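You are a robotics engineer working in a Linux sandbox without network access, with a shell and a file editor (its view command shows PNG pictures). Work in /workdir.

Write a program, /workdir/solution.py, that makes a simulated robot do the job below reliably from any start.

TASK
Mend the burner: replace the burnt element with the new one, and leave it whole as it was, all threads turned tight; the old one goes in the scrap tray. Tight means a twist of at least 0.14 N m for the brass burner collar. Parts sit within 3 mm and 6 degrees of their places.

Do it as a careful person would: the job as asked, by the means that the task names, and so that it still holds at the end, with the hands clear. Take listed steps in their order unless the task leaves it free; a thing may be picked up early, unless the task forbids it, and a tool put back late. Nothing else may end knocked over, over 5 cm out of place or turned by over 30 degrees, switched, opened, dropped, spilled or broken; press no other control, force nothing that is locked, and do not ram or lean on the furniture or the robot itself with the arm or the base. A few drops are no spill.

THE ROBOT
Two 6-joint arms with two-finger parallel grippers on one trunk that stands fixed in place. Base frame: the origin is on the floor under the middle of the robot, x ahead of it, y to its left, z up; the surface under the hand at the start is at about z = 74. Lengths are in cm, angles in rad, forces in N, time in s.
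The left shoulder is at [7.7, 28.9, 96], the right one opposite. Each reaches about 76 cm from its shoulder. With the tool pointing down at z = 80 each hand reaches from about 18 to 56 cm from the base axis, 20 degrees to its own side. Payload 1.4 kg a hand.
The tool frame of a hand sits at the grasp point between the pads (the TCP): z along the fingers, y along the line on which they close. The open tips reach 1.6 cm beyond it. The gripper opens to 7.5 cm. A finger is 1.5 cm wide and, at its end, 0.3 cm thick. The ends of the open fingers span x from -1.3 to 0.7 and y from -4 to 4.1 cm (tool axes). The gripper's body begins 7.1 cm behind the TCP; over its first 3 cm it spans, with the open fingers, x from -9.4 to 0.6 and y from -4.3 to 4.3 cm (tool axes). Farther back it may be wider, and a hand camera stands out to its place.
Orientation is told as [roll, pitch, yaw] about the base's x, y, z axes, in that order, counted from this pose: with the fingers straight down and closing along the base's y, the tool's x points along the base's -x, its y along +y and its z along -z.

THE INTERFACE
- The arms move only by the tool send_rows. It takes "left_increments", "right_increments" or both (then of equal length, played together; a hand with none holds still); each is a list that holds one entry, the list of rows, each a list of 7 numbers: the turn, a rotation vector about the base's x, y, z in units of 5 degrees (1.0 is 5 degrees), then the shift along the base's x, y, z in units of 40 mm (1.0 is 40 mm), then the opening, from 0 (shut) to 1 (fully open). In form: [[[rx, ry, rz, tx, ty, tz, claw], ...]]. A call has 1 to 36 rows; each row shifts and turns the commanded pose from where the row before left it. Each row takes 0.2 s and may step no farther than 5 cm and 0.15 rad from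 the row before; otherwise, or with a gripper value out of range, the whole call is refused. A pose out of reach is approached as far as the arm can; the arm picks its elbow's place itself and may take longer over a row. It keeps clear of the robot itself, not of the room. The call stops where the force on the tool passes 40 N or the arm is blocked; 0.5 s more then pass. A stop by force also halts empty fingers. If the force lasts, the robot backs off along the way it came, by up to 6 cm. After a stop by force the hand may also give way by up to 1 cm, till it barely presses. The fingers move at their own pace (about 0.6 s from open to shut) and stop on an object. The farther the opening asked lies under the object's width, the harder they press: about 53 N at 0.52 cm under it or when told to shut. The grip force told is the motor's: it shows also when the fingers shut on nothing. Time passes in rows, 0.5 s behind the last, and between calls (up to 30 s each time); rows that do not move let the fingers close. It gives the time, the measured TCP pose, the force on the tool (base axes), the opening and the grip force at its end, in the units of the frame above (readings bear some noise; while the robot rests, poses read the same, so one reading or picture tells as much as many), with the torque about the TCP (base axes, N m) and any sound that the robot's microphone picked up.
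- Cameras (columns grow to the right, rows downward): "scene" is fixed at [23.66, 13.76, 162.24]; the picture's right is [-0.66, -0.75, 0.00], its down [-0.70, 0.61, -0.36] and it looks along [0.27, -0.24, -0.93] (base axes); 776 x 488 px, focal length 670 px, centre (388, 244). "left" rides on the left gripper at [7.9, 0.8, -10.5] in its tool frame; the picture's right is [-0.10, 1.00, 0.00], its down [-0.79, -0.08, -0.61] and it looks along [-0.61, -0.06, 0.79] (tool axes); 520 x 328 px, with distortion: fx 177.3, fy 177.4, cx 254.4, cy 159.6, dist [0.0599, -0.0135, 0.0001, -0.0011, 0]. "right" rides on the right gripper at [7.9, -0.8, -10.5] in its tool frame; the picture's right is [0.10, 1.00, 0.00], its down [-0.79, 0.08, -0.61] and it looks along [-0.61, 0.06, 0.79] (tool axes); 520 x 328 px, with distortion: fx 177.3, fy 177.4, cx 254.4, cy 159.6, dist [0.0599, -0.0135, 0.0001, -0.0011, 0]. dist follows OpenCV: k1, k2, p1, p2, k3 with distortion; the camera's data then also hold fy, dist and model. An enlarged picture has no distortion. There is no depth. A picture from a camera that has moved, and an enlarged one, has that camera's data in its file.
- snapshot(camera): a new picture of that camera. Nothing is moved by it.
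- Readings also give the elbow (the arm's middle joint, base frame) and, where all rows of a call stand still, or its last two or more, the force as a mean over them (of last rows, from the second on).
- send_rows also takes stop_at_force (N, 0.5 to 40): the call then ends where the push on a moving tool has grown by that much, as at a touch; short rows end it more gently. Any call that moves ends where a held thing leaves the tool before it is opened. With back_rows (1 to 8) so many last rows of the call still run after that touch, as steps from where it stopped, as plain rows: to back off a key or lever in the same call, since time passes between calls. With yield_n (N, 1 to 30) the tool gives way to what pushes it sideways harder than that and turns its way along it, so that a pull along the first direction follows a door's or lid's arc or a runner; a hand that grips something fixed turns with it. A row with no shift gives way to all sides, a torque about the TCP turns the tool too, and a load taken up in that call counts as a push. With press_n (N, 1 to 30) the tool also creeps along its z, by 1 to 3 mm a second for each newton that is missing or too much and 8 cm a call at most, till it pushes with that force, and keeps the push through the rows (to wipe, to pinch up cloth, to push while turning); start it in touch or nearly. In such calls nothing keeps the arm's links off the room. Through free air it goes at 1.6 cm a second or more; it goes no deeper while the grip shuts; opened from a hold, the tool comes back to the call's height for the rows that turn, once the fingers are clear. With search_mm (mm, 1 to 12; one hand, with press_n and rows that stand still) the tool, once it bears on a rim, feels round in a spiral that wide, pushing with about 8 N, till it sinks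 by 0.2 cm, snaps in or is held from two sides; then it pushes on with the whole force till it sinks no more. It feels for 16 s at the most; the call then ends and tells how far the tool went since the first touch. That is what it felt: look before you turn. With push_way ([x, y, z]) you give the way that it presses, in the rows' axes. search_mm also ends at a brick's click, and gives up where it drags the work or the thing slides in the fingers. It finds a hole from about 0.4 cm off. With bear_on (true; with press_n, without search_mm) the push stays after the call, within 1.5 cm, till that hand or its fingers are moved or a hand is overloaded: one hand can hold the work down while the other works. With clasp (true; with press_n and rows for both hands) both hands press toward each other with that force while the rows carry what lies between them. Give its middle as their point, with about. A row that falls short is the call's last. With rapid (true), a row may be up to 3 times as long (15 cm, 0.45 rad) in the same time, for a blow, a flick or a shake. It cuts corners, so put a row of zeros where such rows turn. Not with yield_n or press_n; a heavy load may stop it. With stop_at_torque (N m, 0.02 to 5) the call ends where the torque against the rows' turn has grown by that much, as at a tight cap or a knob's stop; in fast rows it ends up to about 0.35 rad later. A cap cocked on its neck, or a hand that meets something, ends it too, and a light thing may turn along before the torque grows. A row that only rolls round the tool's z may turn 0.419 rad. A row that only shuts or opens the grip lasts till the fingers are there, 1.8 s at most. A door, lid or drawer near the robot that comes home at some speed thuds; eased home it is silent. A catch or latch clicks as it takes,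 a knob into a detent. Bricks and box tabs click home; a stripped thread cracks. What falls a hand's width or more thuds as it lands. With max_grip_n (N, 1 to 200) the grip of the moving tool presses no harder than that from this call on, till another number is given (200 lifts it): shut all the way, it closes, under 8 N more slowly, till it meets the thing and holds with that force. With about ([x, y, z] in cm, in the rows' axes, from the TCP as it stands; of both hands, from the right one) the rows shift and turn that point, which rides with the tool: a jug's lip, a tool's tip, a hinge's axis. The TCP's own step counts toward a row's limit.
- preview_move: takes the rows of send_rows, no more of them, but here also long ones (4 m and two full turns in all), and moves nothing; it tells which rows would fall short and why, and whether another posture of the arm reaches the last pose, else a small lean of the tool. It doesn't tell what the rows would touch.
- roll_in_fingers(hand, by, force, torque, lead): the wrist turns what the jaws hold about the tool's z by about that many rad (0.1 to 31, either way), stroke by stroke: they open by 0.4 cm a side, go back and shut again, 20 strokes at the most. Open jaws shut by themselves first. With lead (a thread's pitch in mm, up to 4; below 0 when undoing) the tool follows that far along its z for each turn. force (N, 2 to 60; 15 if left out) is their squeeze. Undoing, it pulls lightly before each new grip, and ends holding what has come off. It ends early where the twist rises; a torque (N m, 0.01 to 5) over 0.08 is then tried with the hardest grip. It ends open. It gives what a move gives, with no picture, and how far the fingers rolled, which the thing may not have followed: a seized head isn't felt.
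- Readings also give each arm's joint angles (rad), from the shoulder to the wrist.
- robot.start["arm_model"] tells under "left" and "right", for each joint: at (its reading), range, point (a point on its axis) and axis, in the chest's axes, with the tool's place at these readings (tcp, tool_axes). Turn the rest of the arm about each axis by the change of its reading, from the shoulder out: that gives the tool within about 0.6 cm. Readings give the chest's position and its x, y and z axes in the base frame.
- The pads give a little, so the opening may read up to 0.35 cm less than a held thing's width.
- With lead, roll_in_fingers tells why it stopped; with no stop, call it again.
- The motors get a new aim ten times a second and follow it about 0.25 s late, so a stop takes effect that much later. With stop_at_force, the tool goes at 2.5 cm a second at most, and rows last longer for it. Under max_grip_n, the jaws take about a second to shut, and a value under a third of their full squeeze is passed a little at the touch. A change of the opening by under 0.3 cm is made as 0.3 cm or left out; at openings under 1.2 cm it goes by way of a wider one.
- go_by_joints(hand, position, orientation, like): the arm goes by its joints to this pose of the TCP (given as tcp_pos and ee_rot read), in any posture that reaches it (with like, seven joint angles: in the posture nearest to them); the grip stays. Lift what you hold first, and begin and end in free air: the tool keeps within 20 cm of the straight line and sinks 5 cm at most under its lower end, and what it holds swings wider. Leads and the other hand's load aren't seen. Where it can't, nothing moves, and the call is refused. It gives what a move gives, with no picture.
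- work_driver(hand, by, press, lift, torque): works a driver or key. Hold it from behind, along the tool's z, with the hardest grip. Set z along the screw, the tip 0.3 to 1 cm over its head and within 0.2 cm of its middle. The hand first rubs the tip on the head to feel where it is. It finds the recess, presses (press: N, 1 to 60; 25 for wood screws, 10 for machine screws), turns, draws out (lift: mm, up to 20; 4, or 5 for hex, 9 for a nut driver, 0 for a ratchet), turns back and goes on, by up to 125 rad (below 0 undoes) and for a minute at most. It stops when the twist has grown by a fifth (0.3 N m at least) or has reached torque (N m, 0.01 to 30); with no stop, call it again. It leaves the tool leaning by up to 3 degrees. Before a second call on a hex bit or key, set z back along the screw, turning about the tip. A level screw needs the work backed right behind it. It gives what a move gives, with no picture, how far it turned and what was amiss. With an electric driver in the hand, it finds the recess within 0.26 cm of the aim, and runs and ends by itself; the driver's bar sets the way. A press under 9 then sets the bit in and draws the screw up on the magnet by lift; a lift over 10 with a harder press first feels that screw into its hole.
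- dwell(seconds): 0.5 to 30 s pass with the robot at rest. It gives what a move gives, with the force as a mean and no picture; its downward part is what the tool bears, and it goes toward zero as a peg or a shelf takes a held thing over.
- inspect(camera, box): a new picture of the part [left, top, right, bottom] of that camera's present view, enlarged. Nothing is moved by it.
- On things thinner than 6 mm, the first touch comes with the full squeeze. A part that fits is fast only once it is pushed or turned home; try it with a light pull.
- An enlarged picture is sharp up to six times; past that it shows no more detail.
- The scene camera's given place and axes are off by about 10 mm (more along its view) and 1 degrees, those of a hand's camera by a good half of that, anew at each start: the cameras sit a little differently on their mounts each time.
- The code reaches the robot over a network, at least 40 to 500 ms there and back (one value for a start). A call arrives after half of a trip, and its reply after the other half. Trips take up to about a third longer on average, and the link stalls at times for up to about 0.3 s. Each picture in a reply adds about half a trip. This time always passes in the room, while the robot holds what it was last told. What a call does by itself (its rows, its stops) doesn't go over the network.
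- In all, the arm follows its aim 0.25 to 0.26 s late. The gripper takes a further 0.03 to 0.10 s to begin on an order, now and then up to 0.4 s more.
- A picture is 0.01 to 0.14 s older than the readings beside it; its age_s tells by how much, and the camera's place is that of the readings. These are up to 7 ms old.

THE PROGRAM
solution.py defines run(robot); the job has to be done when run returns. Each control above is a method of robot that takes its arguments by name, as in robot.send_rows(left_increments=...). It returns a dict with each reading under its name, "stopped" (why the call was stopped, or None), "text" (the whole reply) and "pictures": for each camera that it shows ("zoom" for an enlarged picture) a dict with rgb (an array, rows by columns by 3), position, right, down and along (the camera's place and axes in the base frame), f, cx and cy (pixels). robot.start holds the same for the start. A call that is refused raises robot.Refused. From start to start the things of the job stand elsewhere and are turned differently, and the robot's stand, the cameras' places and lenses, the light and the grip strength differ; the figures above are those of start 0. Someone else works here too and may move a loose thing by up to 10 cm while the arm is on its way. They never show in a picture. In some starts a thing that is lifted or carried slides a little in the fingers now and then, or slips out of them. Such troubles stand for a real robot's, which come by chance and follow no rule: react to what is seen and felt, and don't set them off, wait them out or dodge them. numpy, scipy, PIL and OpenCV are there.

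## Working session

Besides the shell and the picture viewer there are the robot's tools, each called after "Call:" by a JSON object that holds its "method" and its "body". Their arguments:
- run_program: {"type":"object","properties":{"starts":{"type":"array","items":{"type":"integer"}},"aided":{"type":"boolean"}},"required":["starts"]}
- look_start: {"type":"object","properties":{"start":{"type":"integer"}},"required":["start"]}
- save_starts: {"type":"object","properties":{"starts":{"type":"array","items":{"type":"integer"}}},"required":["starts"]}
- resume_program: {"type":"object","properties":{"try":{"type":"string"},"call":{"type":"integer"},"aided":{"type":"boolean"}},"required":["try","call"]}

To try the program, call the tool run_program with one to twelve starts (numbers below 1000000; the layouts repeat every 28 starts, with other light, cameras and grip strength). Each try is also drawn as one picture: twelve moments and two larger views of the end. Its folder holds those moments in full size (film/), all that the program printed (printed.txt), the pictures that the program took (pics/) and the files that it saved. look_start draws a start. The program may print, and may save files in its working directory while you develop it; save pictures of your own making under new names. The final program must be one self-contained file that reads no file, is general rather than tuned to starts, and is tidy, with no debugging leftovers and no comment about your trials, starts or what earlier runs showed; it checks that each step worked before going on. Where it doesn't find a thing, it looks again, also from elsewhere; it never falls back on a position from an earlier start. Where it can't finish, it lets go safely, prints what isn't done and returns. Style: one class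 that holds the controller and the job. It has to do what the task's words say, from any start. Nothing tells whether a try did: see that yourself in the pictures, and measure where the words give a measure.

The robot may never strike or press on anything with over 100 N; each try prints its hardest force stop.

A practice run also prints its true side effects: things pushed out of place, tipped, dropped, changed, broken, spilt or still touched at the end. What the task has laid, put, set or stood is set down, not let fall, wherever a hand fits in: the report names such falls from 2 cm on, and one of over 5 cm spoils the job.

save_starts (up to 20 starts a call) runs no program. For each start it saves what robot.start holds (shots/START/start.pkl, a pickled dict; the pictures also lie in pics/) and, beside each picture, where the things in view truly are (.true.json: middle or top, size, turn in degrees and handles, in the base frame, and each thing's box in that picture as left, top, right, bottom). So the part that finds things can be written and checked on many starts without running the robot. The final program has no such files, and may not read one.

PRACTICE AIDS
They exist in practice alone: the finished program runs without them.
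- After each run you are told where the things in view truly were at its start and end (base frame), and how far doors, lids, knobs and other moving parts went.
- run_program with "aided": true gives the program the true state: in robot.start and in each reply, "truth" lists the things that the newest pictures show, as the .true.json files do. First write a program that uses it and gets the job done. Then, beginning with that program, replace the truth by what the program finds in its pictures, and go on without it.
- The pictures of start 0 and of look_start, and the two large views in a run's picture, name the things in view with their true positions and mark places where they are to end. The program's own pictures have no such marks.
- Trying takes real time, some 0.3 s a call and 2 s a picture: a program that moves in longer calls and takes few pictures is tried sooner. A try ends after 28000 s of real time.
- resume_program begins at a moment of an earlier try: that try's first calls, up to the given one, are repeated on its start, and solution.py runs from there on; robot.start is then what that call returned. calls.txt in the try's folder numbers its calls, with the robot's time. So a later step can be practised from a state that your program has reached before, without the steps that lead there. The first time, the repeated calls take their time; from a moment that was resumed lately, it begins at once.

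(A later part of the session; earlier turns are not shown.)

```bash
cd /workdir/src && cat b_geo.py
```

```text
# ---------------------------------------------------------------------------------------------- geometry

def rot(vector):
    """Rotation matrix of a rotation vector."""
    return cv2.Rodrigues(np.array(vector, float))[0]


def pose(turn=np.eye(3), place=(0, 0, 0)):
    """Pose of a rotation matrix and a position."""
    out = np.eye(4)
    out[:3, :3], out[:3, 3] = turn, place
    return out


def spin(angle):
    """A turn about z."""
    return pose(rot([0, 0, angle]))


def about(pivot, vector):
    """A turn by a rotation vector about a point."""
    turn = rot(vector)
    return pose(turn, pivot - turn @ pivot)


def attitude(heading, lean):
    """The tool's axes with the fingers leaning from straight down toward a heading."""
    return rot([0, 0, heading]) @ rot([0, np.pi - lean, 0])


def square_up(axes):
    """The rotation matrix nearest to three rounded axes."""
    u, _, v = np.linalg.svd(np.array(axes, float).T)
    return u @ v


def nudged(frame, step):
    """The pose turned about its own origin by step[:3] and shifted by step[3:]."""
    return pose(rot(step[:3]) @ frame[:3, :3], frame[:3, 3] + step[3:])


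def difference(a, b):
    """The step that nudges pose b onto pose a."""
    turn = Rotation.from_matrix(a[..., :3, :3] @ b[..., :3, :3].swapaxes(-1, -2))
    return np.concatenate([turn.as_rotvec(), a[..., :3, 3] - b[..., :3, 3]], -1)


def alike(a, b, turn, shift):
    step = difference(a, b)
    return (norm(step[..., :3], axis=-1) < turn) & (norm(step[..., 3:], axis=-1) < shift)


def apply(frame, points):
    return np.asarray(points, float) @ frame[:3, :3].T + frame[:3, 3]


def carried(frames, points):
    """The places of points on each of many poses."""
    return np.asarray(points, float) @ frames[:, :3, :3].swapaxes(1, 2) + frames[:, None, :3, 3]


def twists(axes, pivot):
    """The twists (columns) of unit turns about, and unit shifts along, three axes through a point."""
    return np.block([[axes, np.zeros((3, 3))], [np.cross(pivot, axes.T).T, axes]])


def tilt(frame):
    return np.arccos(np.clip(frame[2, 2], -1, 1))


def yaw(frame):
    return np.arctan2(frame[1, 0] - frame[0, 1], frame[0, 0] + frame[1, 1])


def apart(a, b):
    """The level distance between two poses."""
    return norm(a[:2, 3] - b[:2, 3])


def title(name):
    return PARTS[name].title if name in PARTS else name


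def extent(name, frame):
    """The lowest and the highest z of a thing."""
    rims = np.vstack([profile(shape)[0] + (0, at[2, 3]) for shape, at in BODIES[name]])
    middle, swing = frame[2, 3] + rims[:, 1] * frame[2, 2], rims[:, 0] * np.sin(tilt(frame))
    return (middle - swing).min(), (middle + swing).max()


def middle_of(name, frame):
    return apply(frame, (0, 0, np.mean(extent(name, up(0)))))


def lying(name, turn):
    """The pose of a thing, turned by a rotation vector, that lies on the plane z = 0 over the origin."""
    frame = pose(rot(turn))
    return pose(rot(turn), (*-middle_of(name, frame)[:2], -extent(name, frame)[0]))


def clearance(tools, obstacles):
    """How far the hand behind its finger tips keeps off the table and off upright cylinders, at each pose."""
    points = carried(tools, HULL[:, :3])[:, :, None]
    gaps = np.maximum(norm(points[..., :2] - obstacles[:, :2], axis=3) - obstacles[:, 2], points[..., 2] - obstacles[:, 3])
    return (np.dstack([gaps, points[..., 2] - TABLE_Z]) - HULL[:, 3:]).min((1, 2))


def off_trunk(tools):
    """How far the hand keeps off the robot's trunk, at each pose."""
    points = carried(tools, HULL[:, :3])
    return np.maximum(points[..., 0] - HULL[:, 3] - 17, abs(points[..., 1]) - 43).min(1)


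def resting_poses(name):
    """The ways in which a thing may lie over the origin, each with how far it may be off: upright, fallen, askew."""
    doubt = (0.06, 0.06, 0.15, 2.5, 2.5, 1.5) if name == "burner" else (0.04, 0.04, 0.2, 1.5, 1.5, 0.4)
    if name not in PARTS:
        return [([spin(step * np.pi / 12) for step in range(6 if name == "burner" else 12)], doubt)]

    def tilted(tilts):
        return [spin(turn) @ lying(name, (angle, 0, 0)) for angle in tilts
                for turn in np.linspace(0, 2 * np.pi, 1 + int(11.5 * np.sqrt(np.sin(angle))), endpoint=False)]
    return [([up(0)], doubt), (tilted((0, *PARTS[name].rests)), doubt),
            (tilted(np.linspace(0, 1 if name == "guard" else np.pi, 8)), (0.2, 0.2, 0.2, 1.5, 1.5, 1.5))]


def grip_on(name, heading, lean):
    """The tool's pose on a part, with the part's axis between the middles of the pads."""
    low, high = PARTS[name].band
    corners = np.array([0.8, -0.7]) * np.sin(lean) + 0.6 * np.cos(lean)
    height = low + corners.max() if abs(lean) < np.pi / 2 else high + corners.min()
    return pose(attitude(heading, lean), (0, 0, height)) @ pose(place=(0.1, 0, -1))


# ---------------------------------------------------------------------------------------------- vision

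def to_pixels(pic, points):
    """Pixels of points in the camera's frame."""
    return points[..., :2] / np.maximum(points[..., 2:], 0.1) * pic["f"] + (pic["cx"] - 0.5, pic["cy"] - 0.5)


def to_rays(pic, pixels):
    flat = (np.asarray(pixels, float) - (pic["cx"] - 0.5, pic["cy"] - 0.5)) / pic["f"]
    return np.concatenate([flat, np.ones_like(flat[..., :1])], -1)


def sample(image, pixels):
    pixels = pixels.astype(np.float32)
    return cv2.remap(image, pixels[..., 0], pixels[..., 1], cv2.INTER_LINEAR, borderMode=cv2.BORDER_REPLICATE)


def tone(colours):
    """Light, redness and yellowness of colours, on a scale whose steps do not change with the lighting."""
    return np.log(np.asarray(colours, np.float32) + 12) @ np.float32([[0.3, 1, 0], [0.5, -1, 1], [0.2, 0, -1]])


def in_view(pic, pixels):
    """Which pixels lie in the picture and clear of the hand."""
    height, width = pic["hidden"].shape
    inside = (pixels > 3).all(-1) & (pixels < (width - 4, height - 4)).all(-1)
    inside[inside] = ~pic["hidden"][tuple(pixels[inside][:, ::-1].astype(int).T)]
    return inside


def profile(shape):
    rows = SHAPES[shape]
    return np.array([row[:2] for row in rows], float), np.array([row[2] for row in rows[1:]], float)


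def placed(bodies, frame):
    return [(shape, frame @ at) for shape, at in bodies]


def cast(bodies, rays):
    """Depth and colour of what each ray from the camera meets first."""
    depth = np.full(len(rays), np.inf)
    colour = np.tile(np.array(TABLE, float), (len(rays), 1))
    for shape, frame in bodies:
        corners, colours = profile(shape)
        eye, ways = inv(frame)[:3, 3], rays @ inv(frame)[:3, :3].T
        ball = norm(corners * (1.5 if shape in SQUARE else 1, 1), axis=1).max()
        near = np.flatnonzero(norm(np.cross(eye, ways), axis=1) < ball * norm(ways, axis=1))
        if not len(near):
            continue
        way, start, run = ways[near, None], corners[:-1], np.diff(corners, axis=0)
        length = norm(run, axis=1)
        a, b = run[:, 1] / length, -run[:, 0] / length
        k, m = a * start[:, 0] + b * (start[:, 1] - eye[2]), b * way[..., 2]
        with np.errstate(all="ignore"):
            if shape in SQUARE:
                t = np.array([(k - s * a * eye[i]) / (m + s * a * way[..., i]) for i in (0, 1) for s in (1, -1)])
            else:
                qa = a * a * (way[..., :2] ** 2).sum(-1) - m * m
                qb = a * a * (way[..., :2] @ eye[:2]) + k * m
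                root = np.sqrt(np.maximum(qb * qb - qa * (a * a * (eye[:2] @ eye[:2]) - k * k), 0))
                t = np.array([(-qb - root) / qa, (-qb + root) / qa])
            x, y, z = (eye[i] + t * way[..., i] for i in range(3))
            r = (np.maximum(abs(x), abs(y)) if shape in SQUARE else np.hypot(x, y)) - start[:, 0]
            z = z - start[:, 1]
            along = a * z - b * r
            hit = (abs(a * r + b * z) < 1e-3) & (along >= 0) & (along <= length) & (t > 0)
        t = np.where(hit, t, np.inf).min(0)
        first = t.min(1) < depth[near]
        depth[near[first]], colour[near[first]] = t.min(1)[first], colours[t.argmin(1)[first]]
    return depth, colour


def outline(shape, frame, spacing):
    """Points and tangents, in the camera's frame, of a solid's edges and silhouette."""
    corners, _ = profile(shape)
    eye = inv(frame)[:3, 3]
    points, tangents = [], []
    for r, z in corners[corners[:, 0] > 0]:
        if shape in SQUARE:
            s = np.linspace(-r, r, int(2 * r / spacing) + 3)[1:-1]
            for quarter in range(4):
                turn = rot([0, 0, quarter * np.pi / 2])
                points.append(np.c_[s * 0 + r, s, s * 0 + z] @ turn.T)
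                tangents.append(np.tile(turn[:, 1], (len(s), 1)))
        else:
            s = np.linspace(0, 2 * np.pi, max(int(2 * np.pi * r / spacing), 12), endpoint=False)
            points.append(np.c_[r * np.cos(s), r * np.sin(s), s * 0 + z])
            tangents.append(np.c_[-np.sin(s), np.cos(s), s * 0])
    for (r, z), (dr, dz) in zip(corners, np.diff(corners, axis=0)):
        if abs(dz) < 0.05:
            continue
        if shape in SQUARE:
            sides = product((1, -1), repeat=2)
        else:
            cosine = (r + dr / dz * (eye[2] - z)) / max(norm(eye[:2]), 1e-6)
            if abs(cosine) >= 1:
                continue
            angles = np.arctan2(eye[1], eye[0]) + np.arccos(cosine) * np.array([1, -1])
            sides = zip(np.cos(angles), np.sin(angles))
        count = int(np.hypot(dr, dz) / spacing * 1.3) + 1
        s = (np.arange(count) + 0.5) / count
        for x, y in sides:
            run = np.array([dr * x, dr * y, dz])
            points.append((r * x, r * y, z) + s[:, None] * run)
            tangents.append(np.tile(run / norm(run), (count, 1)))
    return apply(frame, np.vstack(points)), np.vstack(tangents) @ frame[:3, :3].T


def drawn(pic, points, tangents):
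    """Those edge points that lie in the picture, with their pixels and normals."""
    pixels = to_pixels(pic, points)
    along = to_pixels(pic, points + 0.01 * tangents) - pixels
    normals = along[:, ::-1] * (1, -1) / (norm(along, axis=1, keepdims=True) + 1e-9)
    keep = (points[:, 2] > 2) & in_view(pic, pixels)
    return points[keep], pixels[keep], normals[keep]


def solid_edges(pic, bodies, others=(), spacing=0.2):
    """A model of solids: for a pose it gives the visible edge points, their pixels, normals and colour steps."""
    def model(frame):
        scene = placed(bodies, frame)
        lines = [outline(shape, at, spacing) for shape, at in scene]
        points, pixels, normals = drawn(pic, *map(np.vstack, zip(*lines)))
        scene += others
        keep = cast(scene, to_rays(pic, pixels))[0] > points[:, 2] - 0.12
        points, pixels, normals = points[keep], pixels[keep], normals[keep]
        ahead, behind = (cast(scene, to_rays(pic, pixels + s * normals))[1] for s in (1, -1))
        steps, keep = tone(ahead) - tone(behind), np.flatnonzero(norm(ahead - behind, axis=1) > 20)
        marks = np.c_[pixels * frame[2, 3] // (0.7 * spacing * pic["f"]), normals * steps[:, :1] > 0]
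        keep = keep[np.unique(marks[keep], axis=0, return_index=True)[1]]  # edges that fall together count once
        return points[keep], pixels[keep], normals[keep], steps[keep]
    return model


def finger_edges(pic, opening):
    """The same kind of model for the outline of the camera's own fingers."""
    points, tangents = [], []
    for side in (1, -1):
        line = (FINGER + (0, opening / 2, 0)) * (1, side, 1)
        for a, b in zip(line, line[1:]):
            count = int(np.clip(norm(b - a) / 0.1, 2, 10))
            points.extend(a + (np.arange(count)[:, None] + 0.5) / count * (b - a))
            tangents.extend([side * (a - b)] * count)

    def model(frame):
        shown = drawn(pic, apply(frame, points), tangents @ frame[:3, :3].T)
        return *shown, np.tile([1.0, 0, 0], (len(shown[0]), 1))
    return model


def edge_offsets(pic, pixels, normals, steps, reach):
    """How far along its normal each expected edge is seen (px), and how well it answers to its step (0 to 1)."""
    offsets = np.arange(-reach - 1.5, reach + 1.51, 0.5)
    line, along = pixels[:, None] + offsets[:, None] * normals[:, None], normals[:, None, ::-1] * (1.5, -1.5)
    strip = sum(sample(pic["soft"], line + s * along) for s in (-1, 0, 1)) / 3
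    size = norm(strip[:, 5:-1] - strip[:, 1:-5], axis=2)
    change, offsets = tone(strip[:, 6:]) - tone(strip[:, :-6]), offsets[3:-3]
    hue = norm(steps[:, 1:], axis=1, keepdims=True) + 1e-6
    by_hue = np.maximum(np.einsum("nkc,nc->nk", change[..., 1:], steps[:, 1:]), 0) / hue ** 2
    by_light = np.tanh(abs(change[..., 0]) / 0.08) * np.where(change[..., 0] * steps[:, :1] > 0, 1, 0.75)
    blend = 0.7 * np.minimum(hue / 0.5, 1)
    quality = (blend * np.tanh(by_hue / 0.3) + (1 - blend) * by_light) * np.tanh(size / 8)
    quality[:, 1:-1] *= (size[:, 1:-1] >= size[:, :-2]) & (size[:, 1:-1] > size[:, 2:])
    best = 1 + (quality * size ** 0.1 * np.exp(-0.5 * (offsets / reach) ** 2))[:, 1:-1].argmax(1)
    rows = np.arange(len(best))
    before, middle, after = (size[rows, best + i] for i in (-1, 0, 1))
    fine = np.clip(0.5 * (after - before) / np.maximum(2 * middle - before - after, 1e-6), -1, 1)
    return offsets[best] + 0.5 * fine, np.clip(quality[rows, best] * 1.6 - 0.3, 0, 1)


def edge_maps(pic, shrink):
    """How clearly warmth and light rise in each of 16 directions, near each pixel of the shrunk picture."""
    if shrink not in pic["maps"]:
        small, hidden = (cv2.resize(pic[key].astype(np.float32), None, fx=shrink, fy=shrink,
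                                    interpolation=cv2.INTER_AREA) for key in ("soft", "hidden"))
        tones, maps = tone(small), []
        for channel, faint in ((tones[..., 1] + tones[..., 2], 0.08), (tones[..., 0], 0.04)):
            dy, dx = np.gradient(channel)
            size = np.hypot(dx, dy) + 1e-6
            for angle in np.arange(16) * np.pi / 8:
                cosine = np.maximum(dx * float(np.cos(angle)) + dy * float(np.sin(angle)), 0) / size
                rise = size * size / (size * size + faint ** 2) * np.square(cosine * cosine * cosine)
                maps.append(np.where(hidden > 0, 0.3, 0.3 * rise + 0.7 * cv2.dilate(rise, None)))
        pic["maps"][shrink] = maps[:16], [np.maximum(maps[16 + i], 0.75 * maps[16 + (i + 8) % 16]) for i in range(16)]
    return pic["maps"][shrink]


def matches(pic, guess, model, spread):
    """The best few shifts of a guessed pose for laying its edges on the picture's: (score, pose) of each."""
    points, pixels, normals, steps = model(guess)
    if len(points) < 12:
        return []
    shrink = 0.5 ** (max(round(2 * np.log2(np.ptp(pixels, axis=0).max() / 70)), 0) / 2)
    warm, light = edge_maps(pic, shrink)
    middle = points.mean(0)
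    slope = np.c_[np.eye(2), -middle[:2] / middle[2]] * pic["f"] * shrink / middle[2]
    doubt = slope @ spread[3:, 3:] @ slope.T + np.eye(2)
    reach = np.minimum(2.5 * np.sqrt(np.diag(doubt)), 100).astype(int)
    shifts = np.stack(np.meshgrid(*(np.arange(-r, r + 1) for r in reach)), -1)
    score, every = 0, slice(None, None, len(points) // 200 + 1)
    for pixel, normal, step in zip(pixels[every], normals[every], steps[every]):
        way = round(np.arctan2(normal[1], normal[0]) * 8 / np.pi)
        blend = 0.7 * min(abs(step[1] + step[2]) / 0.5, 1)
        for maps, rise, weight in ((warm, step[1] + step[2], blend), (light, step[0], 1 - blend)):
            score += weight * cv2.getRectSubPix(maps[(way + 8 * (rise < 0)) % 16], tuple(2 * reach + 1),
                                                tuple((pixel + 0.5) * shrink - 0.5))
    score *= (1 - 0.02 * (shifts @ inv(doubt) * shifts).sum(-1)) / len(pixels[every])
    peaks = (score >= cv2.dilate(score, np.ones((5, 5)))) & (score > 0.8 * score.max())
    gain = spread[3:, 3:] @ slope.T @ inv(doubt)
    return [(score[peaks][i], pose(place=gain @ shifts[peaks][i]) @ guess) for i in np.argsort(-score[peaks])[:3]]


def refine(pic, frame, guess, model, spread):
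    """Pull a model's edges onto the nearest like edges of the picture."""
    firm = inv(spread)
    for wide in (0.05, 0.035, 0.02, 0.01, 0):
        points, pixels, normals, steps = model(frame)
        if len(points) < 12:
            return Fit(0.0, guess, None)
        span = np.ptp(pixels, axis=0).max()
        reach = np.clip(round(wide * span), 3, 12)
        seen, clear = edge_offsets(pic, pixels, normals, steps, reach)
        pull = np.c_[normals, -(normals * points[:, :2]).sum(1) / points[:, 2]] * pic["f"] / points[:, 2:]
        slope = np.c_[np.cross(points - frame[:3, 3], pull), pull]
        step, back = np.zeros(6), difference(guess, frame)
        for width in reach * np.array([1.0, 0.7, 0.5, 0.4, 0.3]):
            weight = clear / (1 + ((seen - slope @ step) / width) ** 2) ** 2 / EDGE_NOISE ** 2
            info = slope.T @ (slope * weight[:, None])
            step = np.linalg.solve(info + firm, slope.T @ (weight * seen) + firm @ back)
        frame = nudged(frame, step)
    return Fit(float(np.mean(clear * (abs(seen - slope @ step) < min(0.6 + 0.005 * span, 1.8)))), frame, info)


def fit(pic, guesses, model, spread):
    """The best fit of a model to a picture, from guessed poses (camera's frame) with the covariance spread."""
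    starts = []
    for guess in guesses:
        ray = guess[:3, 3]
        count = min(int(45 / np.sqrt(ray @ inv(spread[3:, 3:]) @ ray)), 2 if len(guesses) < 8 else 0)
        for farther in 0.04 * np.arange(-count, count + 1):
            starts += [(*match, guess) for match in matches(pic, pose(place=farther * ray) @ guess, model, spread)]
    starts.sort(key=lambda start: -start[0])
    best = Fit(0.0, guesses[0], None)
    for _, frame, guess in starts[:4 + len(guesses) // 8]:
        best = max(best, refine(pic, frame, guess, model, spread), key=lambda found: found.share)
        if best.share > 0.8:
            break
    return best


def from_above(pic, image, height=0.0):
    """An image of a picture's size as it lies over the cells of the grid; zero where these are not seen."""
    points = apply(inv(pic["pose"]), GRID + (0, 0, height))
    pixels = to_pixels(pic, points)
    steep = norm(points, axis=2) < 2.6 * (pic["pose"][2, 3] - TABLE_Z)
    return sample(image.astype(np.float32), pixels) * (in_view(pic, pixels) & (points[..., 2] > 2) & steep)


def edgy(pic):
    """Which pixels lie at an edge."""
    slope = norm(np.gradient(cv2.GaussianBlur(tone(pic["soft"]), (0, 0), 0.8), axis=(0, 1)), axis=(0, 3))
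    return cv2.dilate(np.uint8(slope > 0.012 + 2 * np.percentile(slope, 25)), None) > 0


def bare_table(pic, burner):
    """The radius of bare table seen round each cell. The table is the plain surface next to the burner."""
    room = cv2.distanceTransform(np.uint8(from_above(pic, ~edgy(pic)) > 0.9), cv2.DIST_L2, 5) * CELL
    labels = cv2.connectedComponents(np.uint8(room > 0.7))[1]
    distance = norm(GRID - burner[:3, 3], axis=2)
    votes = (labels > 0) * (distance < 11) * np.exp(-distance / 3) * from_above(pic, pic["soft"].mean(2)) ** 4
    return room * (labels > 0) * (labels == np.bincount(labels.ravel(), votes.ravel()).argmax())


def disc_mean(cells, radius):
    kernel = cv2.getStructuringElement(cv2.MORPH_ELLIPSE, (2 * round(radius / CELL) + 1,) * 2)
    return cv2.filter2D(np.float32(cells), -1, kernel / kernel.sum())


def roundness(light, seen, radius):
    """How much the edges near each cell run in circles round it."""
    dx, dy = np.gradient(light) * cv2.erode(seen, None)
    edges = (dx + 1j * dy) ** 2 / (dx * dx + dy * dy + 0.03 ** 2)
    x, y = np.mgrid[-7:8, -7:8] * CELL
    rings = np.exp(2j * np.arctan2(y, x)) * (np.hypot(x, y) > 0.7) * (np.hypot(x, y) < radius + 0.4)
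    votes = cv2.filter2D(edges.real, -1, rings.real) + cv2.filter2D(edges.imag, -1, rings.imag)
    return cv2.dilate(np.maximum(votes, 0), None) / abs(rings).sum()


def likeness(pic, name, room):
    """How much each cell looks like the middle of a thing: of its tone and, for a part, round and amid bare table."""
    look, tones, edges = LOOKS[name], tone(pic["soft"]), edgy(pic)
    tones[..., 0] -= np.percentile(tones[..., 0], 85)
    like = ((tones > look.low) & (tones < look.high)).all(2) & (edges | (name != "new"))
    like, plain, light, seen = (from_above(pic, image, look.height)
                                for image in (like, ~edges, tones[..., 0], np.ones_like(like)))
    score = disc_mean(like, look.radius)
    if name not in PARTS:
        return cv2.GaussianBlur(score, (0, 0), 1.5)
    amid = disc_mean(plain * (0.3 + 0.7 * (room > 0)), look.radius + 4) / (disc_mean(seen, look.radius + 4) + 0.1)
    return score * (0.3 + amid) * (0.02 + roundness(light, seen, look.radius))


def peaks_of(score, spacing, least):
    """The cells where a score peaks, the best first."""
    score = score.copy()
    while score.max() > least:
        cell = np.unravel_index(score.argmax(), score.shape)
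        yield cell
        score[norm(GRID - GRID[cell], axis=2) < spacing] = least
```

```bash
cd /workdir/src && cat dev.py x8.py x9.py mk.sh ed.py rp.py res.py br.sh lg.sh rel.py all28.sh
```

```text
# ================= development only
import zlib, pickle, builtins, traceback, time as _time
def print(*a, **k):
    with open('out.txt','a') as f: builtins.print(*a,file=f)
TRUE={'burner':'incense burner','new':'new element','old':'burnt element','guard':'clay guard ring','ring':'clay guard ring','dish':'steel incense dish','collar':'brass burner collar','dome':'pierced copper dome','tray':'scrap tray','block':'spares block'}
HALF={'burner':3.1,'new':1.2,'old':1.2,'guard':.85,'ring':.85,'dish':.75,'collar':2.55,'dome':2.9,'tray':1.1,'block':.85}
np.set_printoptions(suppress=True,linewidth=200)
_fit=fit
def fit(pic,guess,model,spread):
    out=_fit(pic,guess,model,spread)
    b=Dev.me
    if b is not None and b.log:
        pts,px,nr,st=model(out.frame)
        if len(pts)>3:
            seen,clear=edge_offsets(pic,px,nr,st,3)
            b.log[-1].setdefault('fits',[]).append(dict(pixels=px.astype(np.float32),ok=(clear>.2)&(abs(seen)<1.2),share=out.share,F=out.frame,guess=guess,spread=spread))
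        b.share=out.share
    return out
class Dev(Mender):
    me=None; SKIP=('robot','log','states','now','lenses','arms')
    def __init__(s,robot,resume=None):
        Dev.me=s; s.log=[]; s.states={}; s.calls=0; s.tr={}; s.share=0; s.fresh=set()
        if resume:
            D=pickle.load(open(f'/workdir/runs/{resume[0]}/log.pkl','rb')); b=D['states'][resume[1]]; s.__dict__.update(pickle.loads(b if b[0]==0x80 else zlib.decompress(b))); s.lenses=D['lenses']; s.arms=D['arms']
            s.robot=robot; s.now=robot.start if 'clock' in robot.start else s.lastnow; s.calls=resume[1]
        else: super().__init__(robot)
        s.note(robot.start)
    def note(s,r):
        if r.get('truth') and r.get('pictures'): s.fresh=set()
        for o in r.get('truth') or []:
            if 'centre' in o: s.tr[o['name']]=o; s.fresh.add(o['name'])
    def keep(s):
        s.lastnow={k:v for k,v in s.now.items() if k not in('pictures','truth','arm_model')}
        s.states[s.calls]=zlib.compress(pickle.dumps({k:v for k,v in s.__dict__.items() if k not in s.SKIP}),1)
    def call(s,control,**k):
        s.keep(); s.calls+=1
        if s.calls>LIMIT: raise SystemError('too many calls')
        r=super().call(control,**k); s.note(r); s.lastcall=(control,k)
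        if 'clock' in r:
            extra=[l for l in r['text'].split('\n') if not l.startswith(('clock','left_','right_','chest','left joints','right joints'))]
            if extra or r['stopped']: print('  !!',s.calls,r['stopped'],extra)
        return r
    def picture(s,*a,**k):
        pic=super().picture(*a,**k)
        import inspect
        st=[f.function for f in inspect.stack(0)[1:8] if f.function!='shoot']
        s.log.append(dict(call=s.calls,hand=s.hand,tag='/'.join(list(dict.fromkeys(st))[:3]),pic={k:v for k,v in pic.items() if k not in('tone','rgb','hidden','soft','maps')},jpg=cv2.imencode('.jpg',pic['rgb'],[1,96,7,0x111111])[1],hidden=cv2.imencode('.png',pic['hidden'].astype(np.uint8))[1],
            truth={n:s.tr[n] for n in s.fresh},tool=s.tool(),things={n:s.where(n) for n in s.things()},load=s.load,stack=dict(s.stack),opening=float(s.read('opening')),joints=s.read('joint angles'),reading=s.reading()))
        return pic
    def err(s,name):
        o=s.tr.get(TRUE[name])
        if o is None or TRUE[name] not in s.fresh or name not in s.things(): return ''
        F=s.where(name); return 'true %s t%d y%d err %s'%(o['centre'],o['tilt'],o['yaw'],(apply(F,(0,0,HALF[name]))-o['centre']).round(2))
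    def observe(s,name,*a,**k):
        ok=super().observe(name,*a,**k); F=s.where(name); s.log[-1]['name']=name
        print('   obs',s.calls,name,'H' if name==s.load else 'S' if name in s.stack else '','%.2f'%s.share,'' if ok else 'FAIL',F[:3,3].round(2),'t%.1f y%.0f'%(np.degrees(tilt(F)),np.degrees(yaw(F))),s.err(name))
        return ok
    def find_pins(s):
        super().find_pins(); s.log[-1]['name']='pins'; print('   pins',s.calls,s.pins_seen,np.round(s.pinfo,1),'y%.0f'%np.degrees(yaw(s.where('new'))),s.err('new'))
    def push(s,*t,**k):
        r=super().push(*t,**k); d=difference(t[-1],s.tool())
        print('   mv',s.calls,'~'*(k.get('shake',0)>0),s.tool()[:3,3].round(1),'miss',d[3:].round(2),'%.3f'%norm(d[:3]),'sag',s.sag[s.hand][3:].round(2),s.now[s.hand+'_ft_force']); return r
    def show(s,tag=''):
        h=s.hand; r=s.now; print(tag,s.calls,r['clock'],h[0],s.tool()[:3,3].round(2),'F',r.get(h+'_mean force',r[h+'_ft_force']),'M',r[h+'_moment'],'op',r[h+'_opening'],r[h+'_grip_force'])
    def dump(s):
        s.keep(); pickle.dump(dict(log=s.log,states=s.states,tr=s.tr,lenses=s.lenses,arms=s.arms),open('log.pkl','wb'))
RESUME=None; LIMIT=800
def run(robot):
    b=Dev(robot,RESUME); t=_time.time(); c=_time.process_time()
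    try: job(b)
    except Exception: print(traceback.format_exc()[-1500:])
    finally: b.dump(); print('END calls',b.calls,'clock',b.now['clock'],'real %.0f cpu %.0f'%(_time.time()-t,_time.process_time()-c))
def traced(name):
    f=getattr(Mender,name)
    def g(s,*a,**k):
        s.show('>'+name+' '+' '.join(x for x in a if isinstance(x,str)))
        return f(s,*a,**k)
    setattr(Dev,name,g)
for n in 'take put seat set_down release unscrew tighten twist_home find calibrate survey back_off wiggle try_pull let_go'.split(): traced(n)
def job(b): b.mend()
def job(b):
    b.use('right'); g=np.random.default_rng(0)
    for r,lean,hd in ((32,.25,0.),(44,.7,.5),(52,.35,-.6)):
        T=pose(attitude(.3+hd,lean),(6+r*np.cos(.3),-30+r*np.sin(.3),97)); b.travel(T)
        for i in range(22):
            s=np.r_[g.normal(size=3)*.01*(i%3==0),g.normal(size=3)*(.15,.4,.8)[i%3]]
            if i>15: s=np.r_[0,0,0,0,0,(-.5,-.5,-.5,.5,.5,.5)[i-16]]
            n=int(norm(s[3:])/.6)+1; b.send([s/n]*n)
            if i%8==0: b.call('dwell',seconds=1)
        for i in range(5):
            s=np.r_[0,0,0,g.normal(size=3)*.4]; k=np.arange(9); ph=k*2.2
            path=(np.r_[0,np.linspace(1,0,8)]*.7)[:,None]*np.c_[0*k,0*k,0*k,np.cos(ph),np.cos(ph),np.sin(ph)]
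            b.send([s,*np.diff(path,axis=0)])
cd /workdir/src; cat [a-k]_*.py dev.py "$@" > ../solution.py; python -m py_compile ../solution.py
class F:
    def __init__(s,p): s.p='/workdir/src/'+p; s.s=open(s.p).read()
    def sub(s,a,b,new):
        i=s.s.index(a); j=s.s.index(b,i) if b else len(s.s); s.s=s.s[:i]+new+s.s[j:]; return s.w()
    def rep(s,a,b):
        assert s.s.count(a)==1,(s.s.count(a),a); s.s=s.s.replace(a,b); return s.w()
    def w(s): open(s.p,'w').write(s.s); return s
A,B,C,D=map(F,('a_data.py','b_geo.py','c_ctl.py','d_job.py'))
# replay of the filter on logged pictures
from off import *
import common,functools
cload=functools.cache(load)
class R(Mender):
    def __init__(s,run):
        D=s.D=cload(run); n=int(glob.glob(f'/workdir/runs/{run}*')[0].split('start')[1])
        class Rb: start=dict(common.start(n%28),arm_model=D['arms'],pictures=D['lenses'])
        super().__init__(Rb); s.chest=unpack(D['states'][min(D['states'])])['chest']
    def shoot(s,*a): return dict(picture(s.l),pose=s.camera())
    def walk(s,lo=0,hi=1e9):
        L={l['call']:l for l in s.D['log']}
        for c in sorted(s.D['states']):
            if c<lo or c>hi: continue
            st=s.st=unpack(s.D['states'][c])
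            if c==lo: s.__dict__.update(st); s.now=st['lastnow']; s.whole=st.get('whole',st['done']<1); continue
            s.hand=st['hand']; b=s.reading(); s.now=st['lastnow']; s.forget(difference(s.reading(),b))
            if c+1 in L: s.l=L[c+1]; yield s.l
from off import *
# verdict of aided runs from the last truth
for d in sorted(glob.glob(f'/workdir/runs/{sys.argv[1]}*')):
    D=load(d.split('/')[-1]); t=D['tr']; first={}
    for l in D['log']:
        for k,o in l['truth'].items(): first.setdefault(k,o)
    g=lambda n:t.get(TRUE[n],dict(centre=[0,0,0],tilt=0,yaw=0)); B=g('burner'); txt=open(d+'/out.txt').read().split('\n')
    mv=lambda n:'%s %.1f/%d'%(n,norm(np.subtract(g(n)['centre'],first[TRUE[n]]['centre'])),(g(n)['yaw']-first[TRUE[n]]['yaw']+180)%360-180) if TRUE[n] in first else ''
    print(d.split('/')[-1],mv('burner'),mv('tray'),mv('block'),*['%s %.1f'%(n,g(n)['centre'][2]) for n in('new','dish','collar','dome','old')],txt[-2][4:])
    cur=0
    for l in txt:
        w=[x for x in l.split()[:4] if x.isdigit()]; cur=w[0] if w else cur
        if l.startswith(('Trying','Giving','Traceback')) or 'Error' in l: print('    ',cur,l.replace('Trying again: ','')[:110])
# brief of runs
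cd /workdir/runs
for d in $1*; do echo "== $d"; grep -v "^   \(obs\|mv\)" $d/out.txt | awk '/^>/{ if ($1!=">set_down" && $1!=">release" && $1!=">try_pull" && $1!=">back_off" && $1!=">put") {s=$1; for(i=2;i<=4;i++){ s=s" "$i; if ($i ~ /^[0-9]+$/) break}; printf "%s ", s}; next} /the torque grew/{next} {print "\n  " substr($0,1,200)}' | grep -v '^$'; done
# log of a run between calls
awk -v a=$2 -v b=$3 '{c=""; for(i=2;i<=4;i++) if ($i ~ /^[0-9]+$/){c=$i;break}; if(c!="") cur=c+0; if(cur>=a && cur<=b) print}' /workdir/runs/$1*/out.txt | sed 's/^ *//; s/\[ */[/g; s/  */ /g; s/^obs //' | cut -c1-170
from off import *
# held part relative to the burner: estimated and true
D=load(sys.argv[1]); a,b=map(int,sys.argv[2:4])
for l in D['log']:
    n=l.get('name')
    if a<=l['call']<=b and n and n==l['load']:
        st=unpack(D['states'][l['call']]); F=l['pic']['pose']@st['held']; B=st['place']['burner']; t=l['truth']; o=t.get(TRUE[n]); tb=t.get('incense burner'); h=l['hand']
        print(l['call'],n,(apply(F,(0,0,HALF[n]))-B[:3,3]-(0,0,HALF[n]+PARTS[n].seat)).round(2),'t%.1f y%.0f'%(np.degrees(tilt(F)),np.degrees(yaw(inv(B)@F))),*(('true',(np.array(o['centre'])-[*tb['centre'][:2],74+HALF[n]+PARTS[n].seat]).round(1),o['tilt'],(o['yaw']-tb['yaw'])%360) if o and tb else ()),st['lastnow'][h+'_ft_force'],'sock %.1f'%st['sockets'])
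cd /workdir/src; python mock.py 0 > /tmp/m0.txt 2>&1 || { tail -8 /tmp/m0.txt; exit; }
seq 0 27 | OMP_NUM_THREADS=1 xargs -P 2 -n 1 python mock.py > /tmp/m.txt 2>&1
grep -v '^[0-9]' /tmp/m.txt | sort | uniq -c | sort -rn | head -8 | cut -c1-200; grep '^[0-9]' /tmp/m.txt | sort -n | sed -E 's/ pics.*cpu [0-9]+//; s/\}.*/}/; s/ \{\}//; s/calls /c/' | tr '\n' ';' | cut -c1-1500
```

```bash
cd /workdir/src && sh lg.sh 027_start7 262 300 | cut -c1-150; python rel.py 027_start7 262 300; echo; sh lg.sh 027_start8 292 325 | cut -c1-150;  python rel.py 027_start8 292 325
```

```text
262 burner 0.84 [47.15 -10.95 74.01] t0.1 y87 true [46.5, -10.6, 77.1] t0 y-92 err [0.65 -0.35 0.01]
>seat 262 446.9 r [46.98 -11.08 88.82] F [-2.5, -1.1, -2.0] M [0.02, -0.03, 0.04] op 5.78 31.0
mv 263 ~ [47. -11.1 87.4] miss [0.08 0.08 -0.03] 0.003 sag [0.13 -0.11 0.35] [0.4, -0.3, -1.7]
264 burner 0.86 [47.13 -10.94 74.01] t0.1 y87 true [46.5, -10.6, 77.1] t0 y-92 err [0.63 -0.34 0.01]
265 collar H 0.87 [47.1 -11.04 84.18] t0.2 y12 true [46.4, -10.8, 86.7] t0 y36 err [0.71 -0.24 0.03]
mv 266 ~ [47.1 -10.9 86.8] miss [-0.05 -0.1 -0.01] 0.003 sag [0.2 -0.04 0.32] [1.1, 0.4, -1.7]
267 burner 0.86 [47.13 -10.92 74.01] t0.1 y87 true [46.5, -10.6, 77.1] t0 y-92 err [0.64 -0.32 0.01]
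268 collar H 0.87 [47.18 -10.85 83.67] t0.1 y12 true [46.5, -10.6, 86.2] t0 y36 err [0.68 -0.25 0.02]
mv 269 ~ [47. -11. 87.] miss [0.01 -0.02 -0.13] 0.002 sag [0.15 -0.13 0.32] [-2.0, -0.3, -2.4]
270 burner 0.86 [47.13 -10.92 74.01] t0.1 y87 true [46.5, -10.6, 77.1] t0 y-92 err [0.63 -0.32 0.01]
271 collar H 0.87 [47.13 -10.91 83.78] t0.2 y12 true [46.5, -10.7, 86.3] t0 y36 err [0.64 -0.21 0.03]
mv 272 ~ [47. -11. 85.3] miss [0. 0.02 0.17] 0.002 sag [0.16 -0.15 0.2 ] [0.4, 0.4, -2.3]
mv 273 ~ [47.5 -10.9 84.9] miss [-0.5 -0.09 -0.8 ] 0.028 sag [0.16 -0.15 0.2 ] [-5.0, -2.2, 1.5]
274 burner 0.86 [47.12 -10.91 74.01] t0.1 y88 true [46.5, -10.6, 77.1] t0 y-92 err [0.62 -0.32 0.01]
275 collar H 0.87 [47.75 -10.81 81.75] t1.7 y13 true [47.0, -10.6, 84.3] t2 y36 err [0.67 -0.23 0. ]
>wiggle 275 464.6 r [47.56 -10.9 84.9 ] F [-5.0, -2.2, 1.5] M [0.03, -0.1, -0.01] op 5.78 30.8
>let_go 275 464.6 r [47.56 -10.9 84.9 ] F [-5.0, -2.2, 1.5] M [0.03, -0.1, -0.01] op 5.78 30.8
>put table 275 464.6 r [47.56 -10.9 84.9 ] F [-5.0, -2.2, 1.5] M [0.03, -0.1, -0.01] op 5.78 30.8
mv 276 [46.7 -23.6 89.7] miss [0.21 0.1 0.21] 0.010 sag [0.16 -0.15 0.2 ] [1.5, 0.0, -1.1]
mv 277 [46.8 -23.5 79.6] miss [0.13 -0.01 0.01] 0.002 sag [0.26 -0.1 0.3 ] [-0.9, 0.0, -1.1]
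278 collar H 0.88 [46.87 -23.49 76.48] t0.1 y-0 true [46.2, -23.1, 79.1] t0 y23 err [0.67 -0.39 -0.07]
>set_down 278 471.2 r [46.76 -23.53 79.64] F [-0.9, 0.0, -1.1] M [-0.02, 0.02, -0.02] op 5.78 30.8
mv 279 [46.9 -23.6 78.5] miss [0. 0.03 -0.18] 0.004 sag [0.31 -0.1 0.3 ] [-1.0, 0.1, 1.0]
mv 280 ~ [47.2 -23.5 78.4] miss [-0.28 -0.04 -1.78] 0.015 sag [0.32 -0.1 0.26] [-2.8, -0.1, 6.3]
>put table 280 476.6 r [47.16 -23.5 78.44] F [-2.8, -0.1, 6.3] M [-0.05, 0.02, -0.02] op 5.76 30.2
mv 281 [38. -20.9 85.5] miss [-0.11 -0.1 0.08] 0.004 sag [0.32 -0.1 0.26] [1.8, 1.0, -1.9]
mv 282 [37.8 -21.1 79.6] miss [0.06 0.07 0.06] 0.005 sag [0.27 -0.14 0.3 ] [-0.5, 0.1, -0.7]
283 collar H 0.88 [37.96 -21.06 76.44] t0.4 y-0 true [37.2, -20.7, 79.1] t1 y23 err [0.74 -0.36 -0.11]
>set_down 283 481.8 r [37.82 -21.11 79.6 ] F [-0.5, 0.1, -0.7] M [0.0, 0.03, -0.02] op 5.76 30.5
mv 284 [37.9 -21.1 78.5] miss [-0.02 0.03 -0.16] 0.006 sag [0.29 -0.12 0.31] [-0.2, 0.3, -0.1]
mv 285 ~ [38. -21.1 77.1] miss [-0.08 0.1 -0.4 ] 0.003 sag [0.28 -0.12 0.28] [0.4, -0.2, -0.7]
>release table 285 487.3 r [37.97 -21.14 77.06] F [0.4, -0.2, -0.7] M [0.0, 0.0, -0.04] op 5.76 30.4
mv 286 [38. -21.2 77.1] miss [-0.02 0.04 -0.11] 0.002 sag [0.28 -0.12 0.28] [0.2, -0.5, -2.0]
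mv 288 [38.4 -21.1 84. ] miss [-0.34 -0.05 -0.5 ] 0.012 sag [0.28 -0.12 0.28] [0.4, 0.4, -1.2]
289 collar 0.76 [38.1 -21.17 73.92] t0.2 y0 true [37.4, -20.8, 76.5] t0 y24 err [0.7 -0.36 -0.03]
>back_off 289 492.2 r [38.4 -21.12 83.98] F [0.4, 0.4, -1.2] M [-0.01, 0.03, 0.04] op 7.47 0.1
mv 291 [38.6 -21.1 90.2] miss [-0.24 -0.04 -0.28] 0.008 sag [0.17 -0.13 0.11] [0.0, 0.7, -0.8]
mv 292 [32.1 -33.9 104.1] miss [-0.08 -0.15 -0.14] 0.005 sag [0.1 -0.15 0.02] [-0.3, -0.2, -0.1]
Traceback (most recent call last):
File "solution.py", line 1694, in run
try: job(b)
~~~^^^
File "solution.py", line 1704, in job
def job(b): b.mend()
~~~~~~^^
File "solution.py", line 1613, in mend
self.achieve(*step)
~~~~~~~~~~~~^^^^^^^
File "solution.py", line 1576, in achieve
if step(*arguments):
~~~~^^^^^^^^^^^^
File "solution.py", line 1450, in bring
self.put(support)
~~~~~~~~^^^^^^^^^
File "solution.py", line 1701, in g
return f(s,*a,**k)
File "solution.py", line 1429, in put
self.seat(plan.goal)
~~~~~~~~~^^^^^^^^^^^
File "solution.py", line 1701, in g
return f(s,*a,**k)
File "solution.py", line 1377, in seat
self.wiggle(self.place["burner"] @ goal)
~~~~~~~~~~~^^^^^^^^^^^^^^^^^^^^^^^^^^^^^
File "solution.py", line 1701, in g
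return f(s,*a,**k)
File "solution.py", line 1363, in wiggle
self.send([nudged(aim, step) for step in circles * np.sin(phase / 6)[:, None] ** 2])
~~~~~~^^^^^^^^^^^
File "solution.py", line 182, in nudged
return pose(rot(step[:3]) @ frame[:3, :3], frame[:3, 3] + step[3:])
~~~~~~~~~~~~~^~~~~~~~~~
ValueError: operands could not be broadcast together with shapes (3,) (2,) 

END calls 292 clock 499.2 real 659 cpu 36
265 collar [-0.02 -0.1   4.98] t0.2 y-75 true [-0.1 -0.2  5. ] 0 128.0 [0.4, -0.3, -1.7] sock 0.0
268 collar [0.05 0.07 4.47] t0.1 y-75 true [0.  0.  4.5] 0 128.0 [1.1, 0.4, -1.7] sock 0.0
271 collar [0.01 0.02 4.58] t0.2 y-75 true [ 0.  -0.1  4.5] 0 128.0 [-2.0, -0.3, -2.4] sock 0.0
275 collar [0.56 0.08 2.55] t1.7 y-75 true [0.5 0.  2.5] 2 128.0 [-5.0, -2.2, 1.5] sock 0.0
278 collar [ -0.25 -12.57  -2.72] t0.1 y-88 true [ -0.3 -12.5  -2.7] 0 115.0 [-0.9, 0.0, -1.1] sock 0.0
283 collar [ -9.18 -10.15  -2.76] t0.4 y-88 true [ -9.3 -10.1  -2.7] 1 115.0 [-0.5, 0.1, -0.7] sock 0.0

292 burner 0.90 [48.34 -8.39 74.01] t0.1 y8 true [47.6, -9.1, 77.1] t0 y-83 err [0.75 0.71 0.01]
293 collar H 0.88 [48.26 -8.41 83.6 ] t0.2 y8 true [47.5, -9.1, 86.1] t0 y46 err [0.76 0.69 0.05]
mv 294 ~ [48.2 -8.5 86.8] miss [-0.17 -0.02 -0.21] 0.003 sag [0.35 -0.08 0.29] [-0.3, -0.2, -1.0]
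295 burner 0.88 [48.35 -8.4 74.01] t0.1 y8 true [47.6, -9.1, 77.1] t0 y-83 err [0.75 0.7 0.01]
296 collar H 0.88 [48.52 -8.37 83.88] t0.2 y8 true [47.7, -9.1, 86.4] t0 y46 err [0.83 0.74 0.03]
mv 297 ~ [48. -8.6 86.6] miss [0.05 0.01 -0.03] 0.005 sag [0.2 -0.09 0.1 ] [1.2, 1.0, -1.1]
298 burner 0.88 [48.35 -8.39 74.01] t0.1 y8 true [47.6, -9.1, 77.1] t0 y-83 err [0.76 0.71 0.01]
299 collar H 0.87 [48.31 -8.4 83.71] t0.1 y8 true [47.5, -9.1, 86.2] t0 y46 err [0.81 0.69 0.06]
mv 300 ~ [48. -8.5 85.3] miss [-0.01 -0.01 -0.13] 0.004 sag [0.24 -0.09 0.07] [0.1, -0.6, -0.8]
mv 301 ~ [48.6 -8.3 85. ] miss [-0.62 -0.26 -1.21] 0.031 sag [0.24 -0.09 0.07] [0.9, 0.3, 1.9]
302 burner 0.90 [48.34 -8.38 74.01] t0.1 y8 true [47.6, -9.1, 77.1] t0 y-83 err [0.75 0.72 0.01]
303 collar H 0.87 [49.08 -8.1 82.17] t1.8 y8 true [48.2, -8.9, 84.7] t2 y46 err [0.81 0.77 0.01]
>wiggle 303 554.0 r [48.67 -8.28 85.04] F [0.9, 0.3, 1.9] M [0.0, -0.08, -0.02] op 5.83 32.2
>let_go 303 554.0 r [48.67 -8.28 85.04] F [0.9, 0.3, 1.9] M [0.0, -0.08, -0.02] op 5.83 32.2
>put table 303 554.0 r [48.67 -8.28 85.04] F [0.9, 0.3, 1.9] M [0.0, -0.08, -0.02] op 5.83 32.2
mv 304 [53.2 -19.5 89.6] miss [-0.05 -0.13 0.14] 0.012 sag [0.24 -0.09 0.07] [7.2, 1.4, -1.0]
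mv 305 [53. -19.7 79.2] miss [0.17 0.13 0.23] 0.008 sag [0.22 -0.15 0.13] [-0.3, -0.9, -1.8]
306 collar H 0.87 [53.32 -19.64 76.27] t0.4 y-0 true [52.5, -20.3, 78.8] t0 y38 err [0.83 0.68 0.02]
>set_down 306 560.9 r [52.99 -19.72 79.16] F [-0.3, -0.9, -1.8] M [-0.01, 0.06, 0.0] op 5.83 30.9
mv 307 [53.3 -19.6 78.2] miss [-0.13 -0.05 -0.14] 0.014 sag [0.29 -0.1 0.22] [0.1, 0.0, -0.6]
mv 308 ~ [53.6 -19.5 77.2] miss [-0.46 -0.09 -0.77] 0.025 sag [0.26 -0.11 0.19] [-0.7, -0.3, 0.3]
>release table 308 566.5 r [53.62 -19.51 77.16] F [-0.7, -0.3, 0.3] M [0.04, -0.04, -0.03] op 5.83 31.6
mv 309 [53.7 -19.5 77.2] miss [-0.06 -0.02 -0.11] 0.007 sag [0.26 -0.11 0.19] [2.3, 0.5, -0.3]
mv 311 [54.1 -19.4 84.3] miss [-0.38 -0.08 -0.68] 0.017 sag [0.26 -0.11 0.19] [-3.2, 0.2, -1.2]
312 collar 0.81 [54.18 -19.41 73.97] t0.2 y-0 true [53.3, -20.0, 76.5] t0 y38 err [0.88 0.59 0.02]
>back_off 312 571.4 r [54.13 -19.41 84.33] F [-3.2, 0.2, -1.2] M [0.0, 0.01, 0.0] op 7.51 0.1
mv 314 [54.4 -19.4 90.2] miss [-0.27 -0.02 0.11] 0.002 sag [0.14 -0.13 -0.03] [0.6, -0.1, -0.1]
mv 315 [32. -33.8 104.4] miss [-0.05 -0.21 -0.41] 0.014 sag [0.05 -0.14 0. ] [0.0, -0.1, -0.4]
Traceback (most recent call last):
File "solution.py", line 1694, in run
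try: job(b)
~~~^^^
File "solution.py", line 1704, in job
def job(b): b.mend()
~~~~~~^^
File "solution.py", line 1613, in mend
self.achieve(*step)
~~~~~~~~~~~~^^^^^^^
File "solution.py", line 1576, in achieve
if step(*arguments):
~~~~^^^^^^^^^^^^
File "solution.py", line 1450, in bring
self.put(support)
~~~~~~~~^^^^^^^^^
File "solution.py", line 1701, in g
return f(s,*a,**k)
File "solution.py", line 1429, in put
self.seat(plan.goal)
~~~~~~~~~^^^^^^^^^^^
File "solution.py", line 1701, in g
return f(s,*a,**k)
File "solution.py", line 1377, in seat
self.wiggle(self.place["burner"] @ goal)
~~~~~~~~~~~^^^^^^^^^^^^^^^^^^^^^^^^^^^^^
File "solution.py", line 1701, in g
return f(s,*a,**k)
File "solution.py", line 1363, in wiggle
self.send([nudged(aim, step) for step in circles * np.sin(phase / 6)[:, None] ** 2])
~~~~~~^^^^^^^^^^^
File "solution.py", line 182, in nudged
return pose(rot(step[:3]) @ frame[:3, :3], frame[:3, 3] + step[3:])
~~~~~~~~~~~~~^~~~~~~~~~
ValueError: operands could not be broadcast together with shapes (3,) (2,) 

END calls 315 clock 579.8 real 731 cpu 62
293 collar [-0.08 -0.02  4.39] t0.2 y0 true [-0.1  0.   4.3] 0 129.0 [-0.7, -1.1, -0.8] sock 1.6
296 collar [0.18 0.04 4.67] t0.2 y-0 true [0.1 0.  4.7] 0 129.0 [-0.3, -0.2, -1.0] sock 1.6
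299 collar [-0.04 -0.02  4.5 ] t0.1 y-0 true [-0.1  0.   4.5] 0 129.0 [1.2, 1.0, -1.1] sock 1.6
303 collar [0.66 0.25 2.96] t1.8 y-0 true [0.6 0.2 3. ] 2 129.0 [0.9, 0.3, 1.9] sock 1.6
306 collar [  4.99 -11.24  -2.94] t0.4 y-8 true [  4.9 -11.2  -3. ] 0 121.0 [-0.3, -0.9, -1.8] sock 1.6
```

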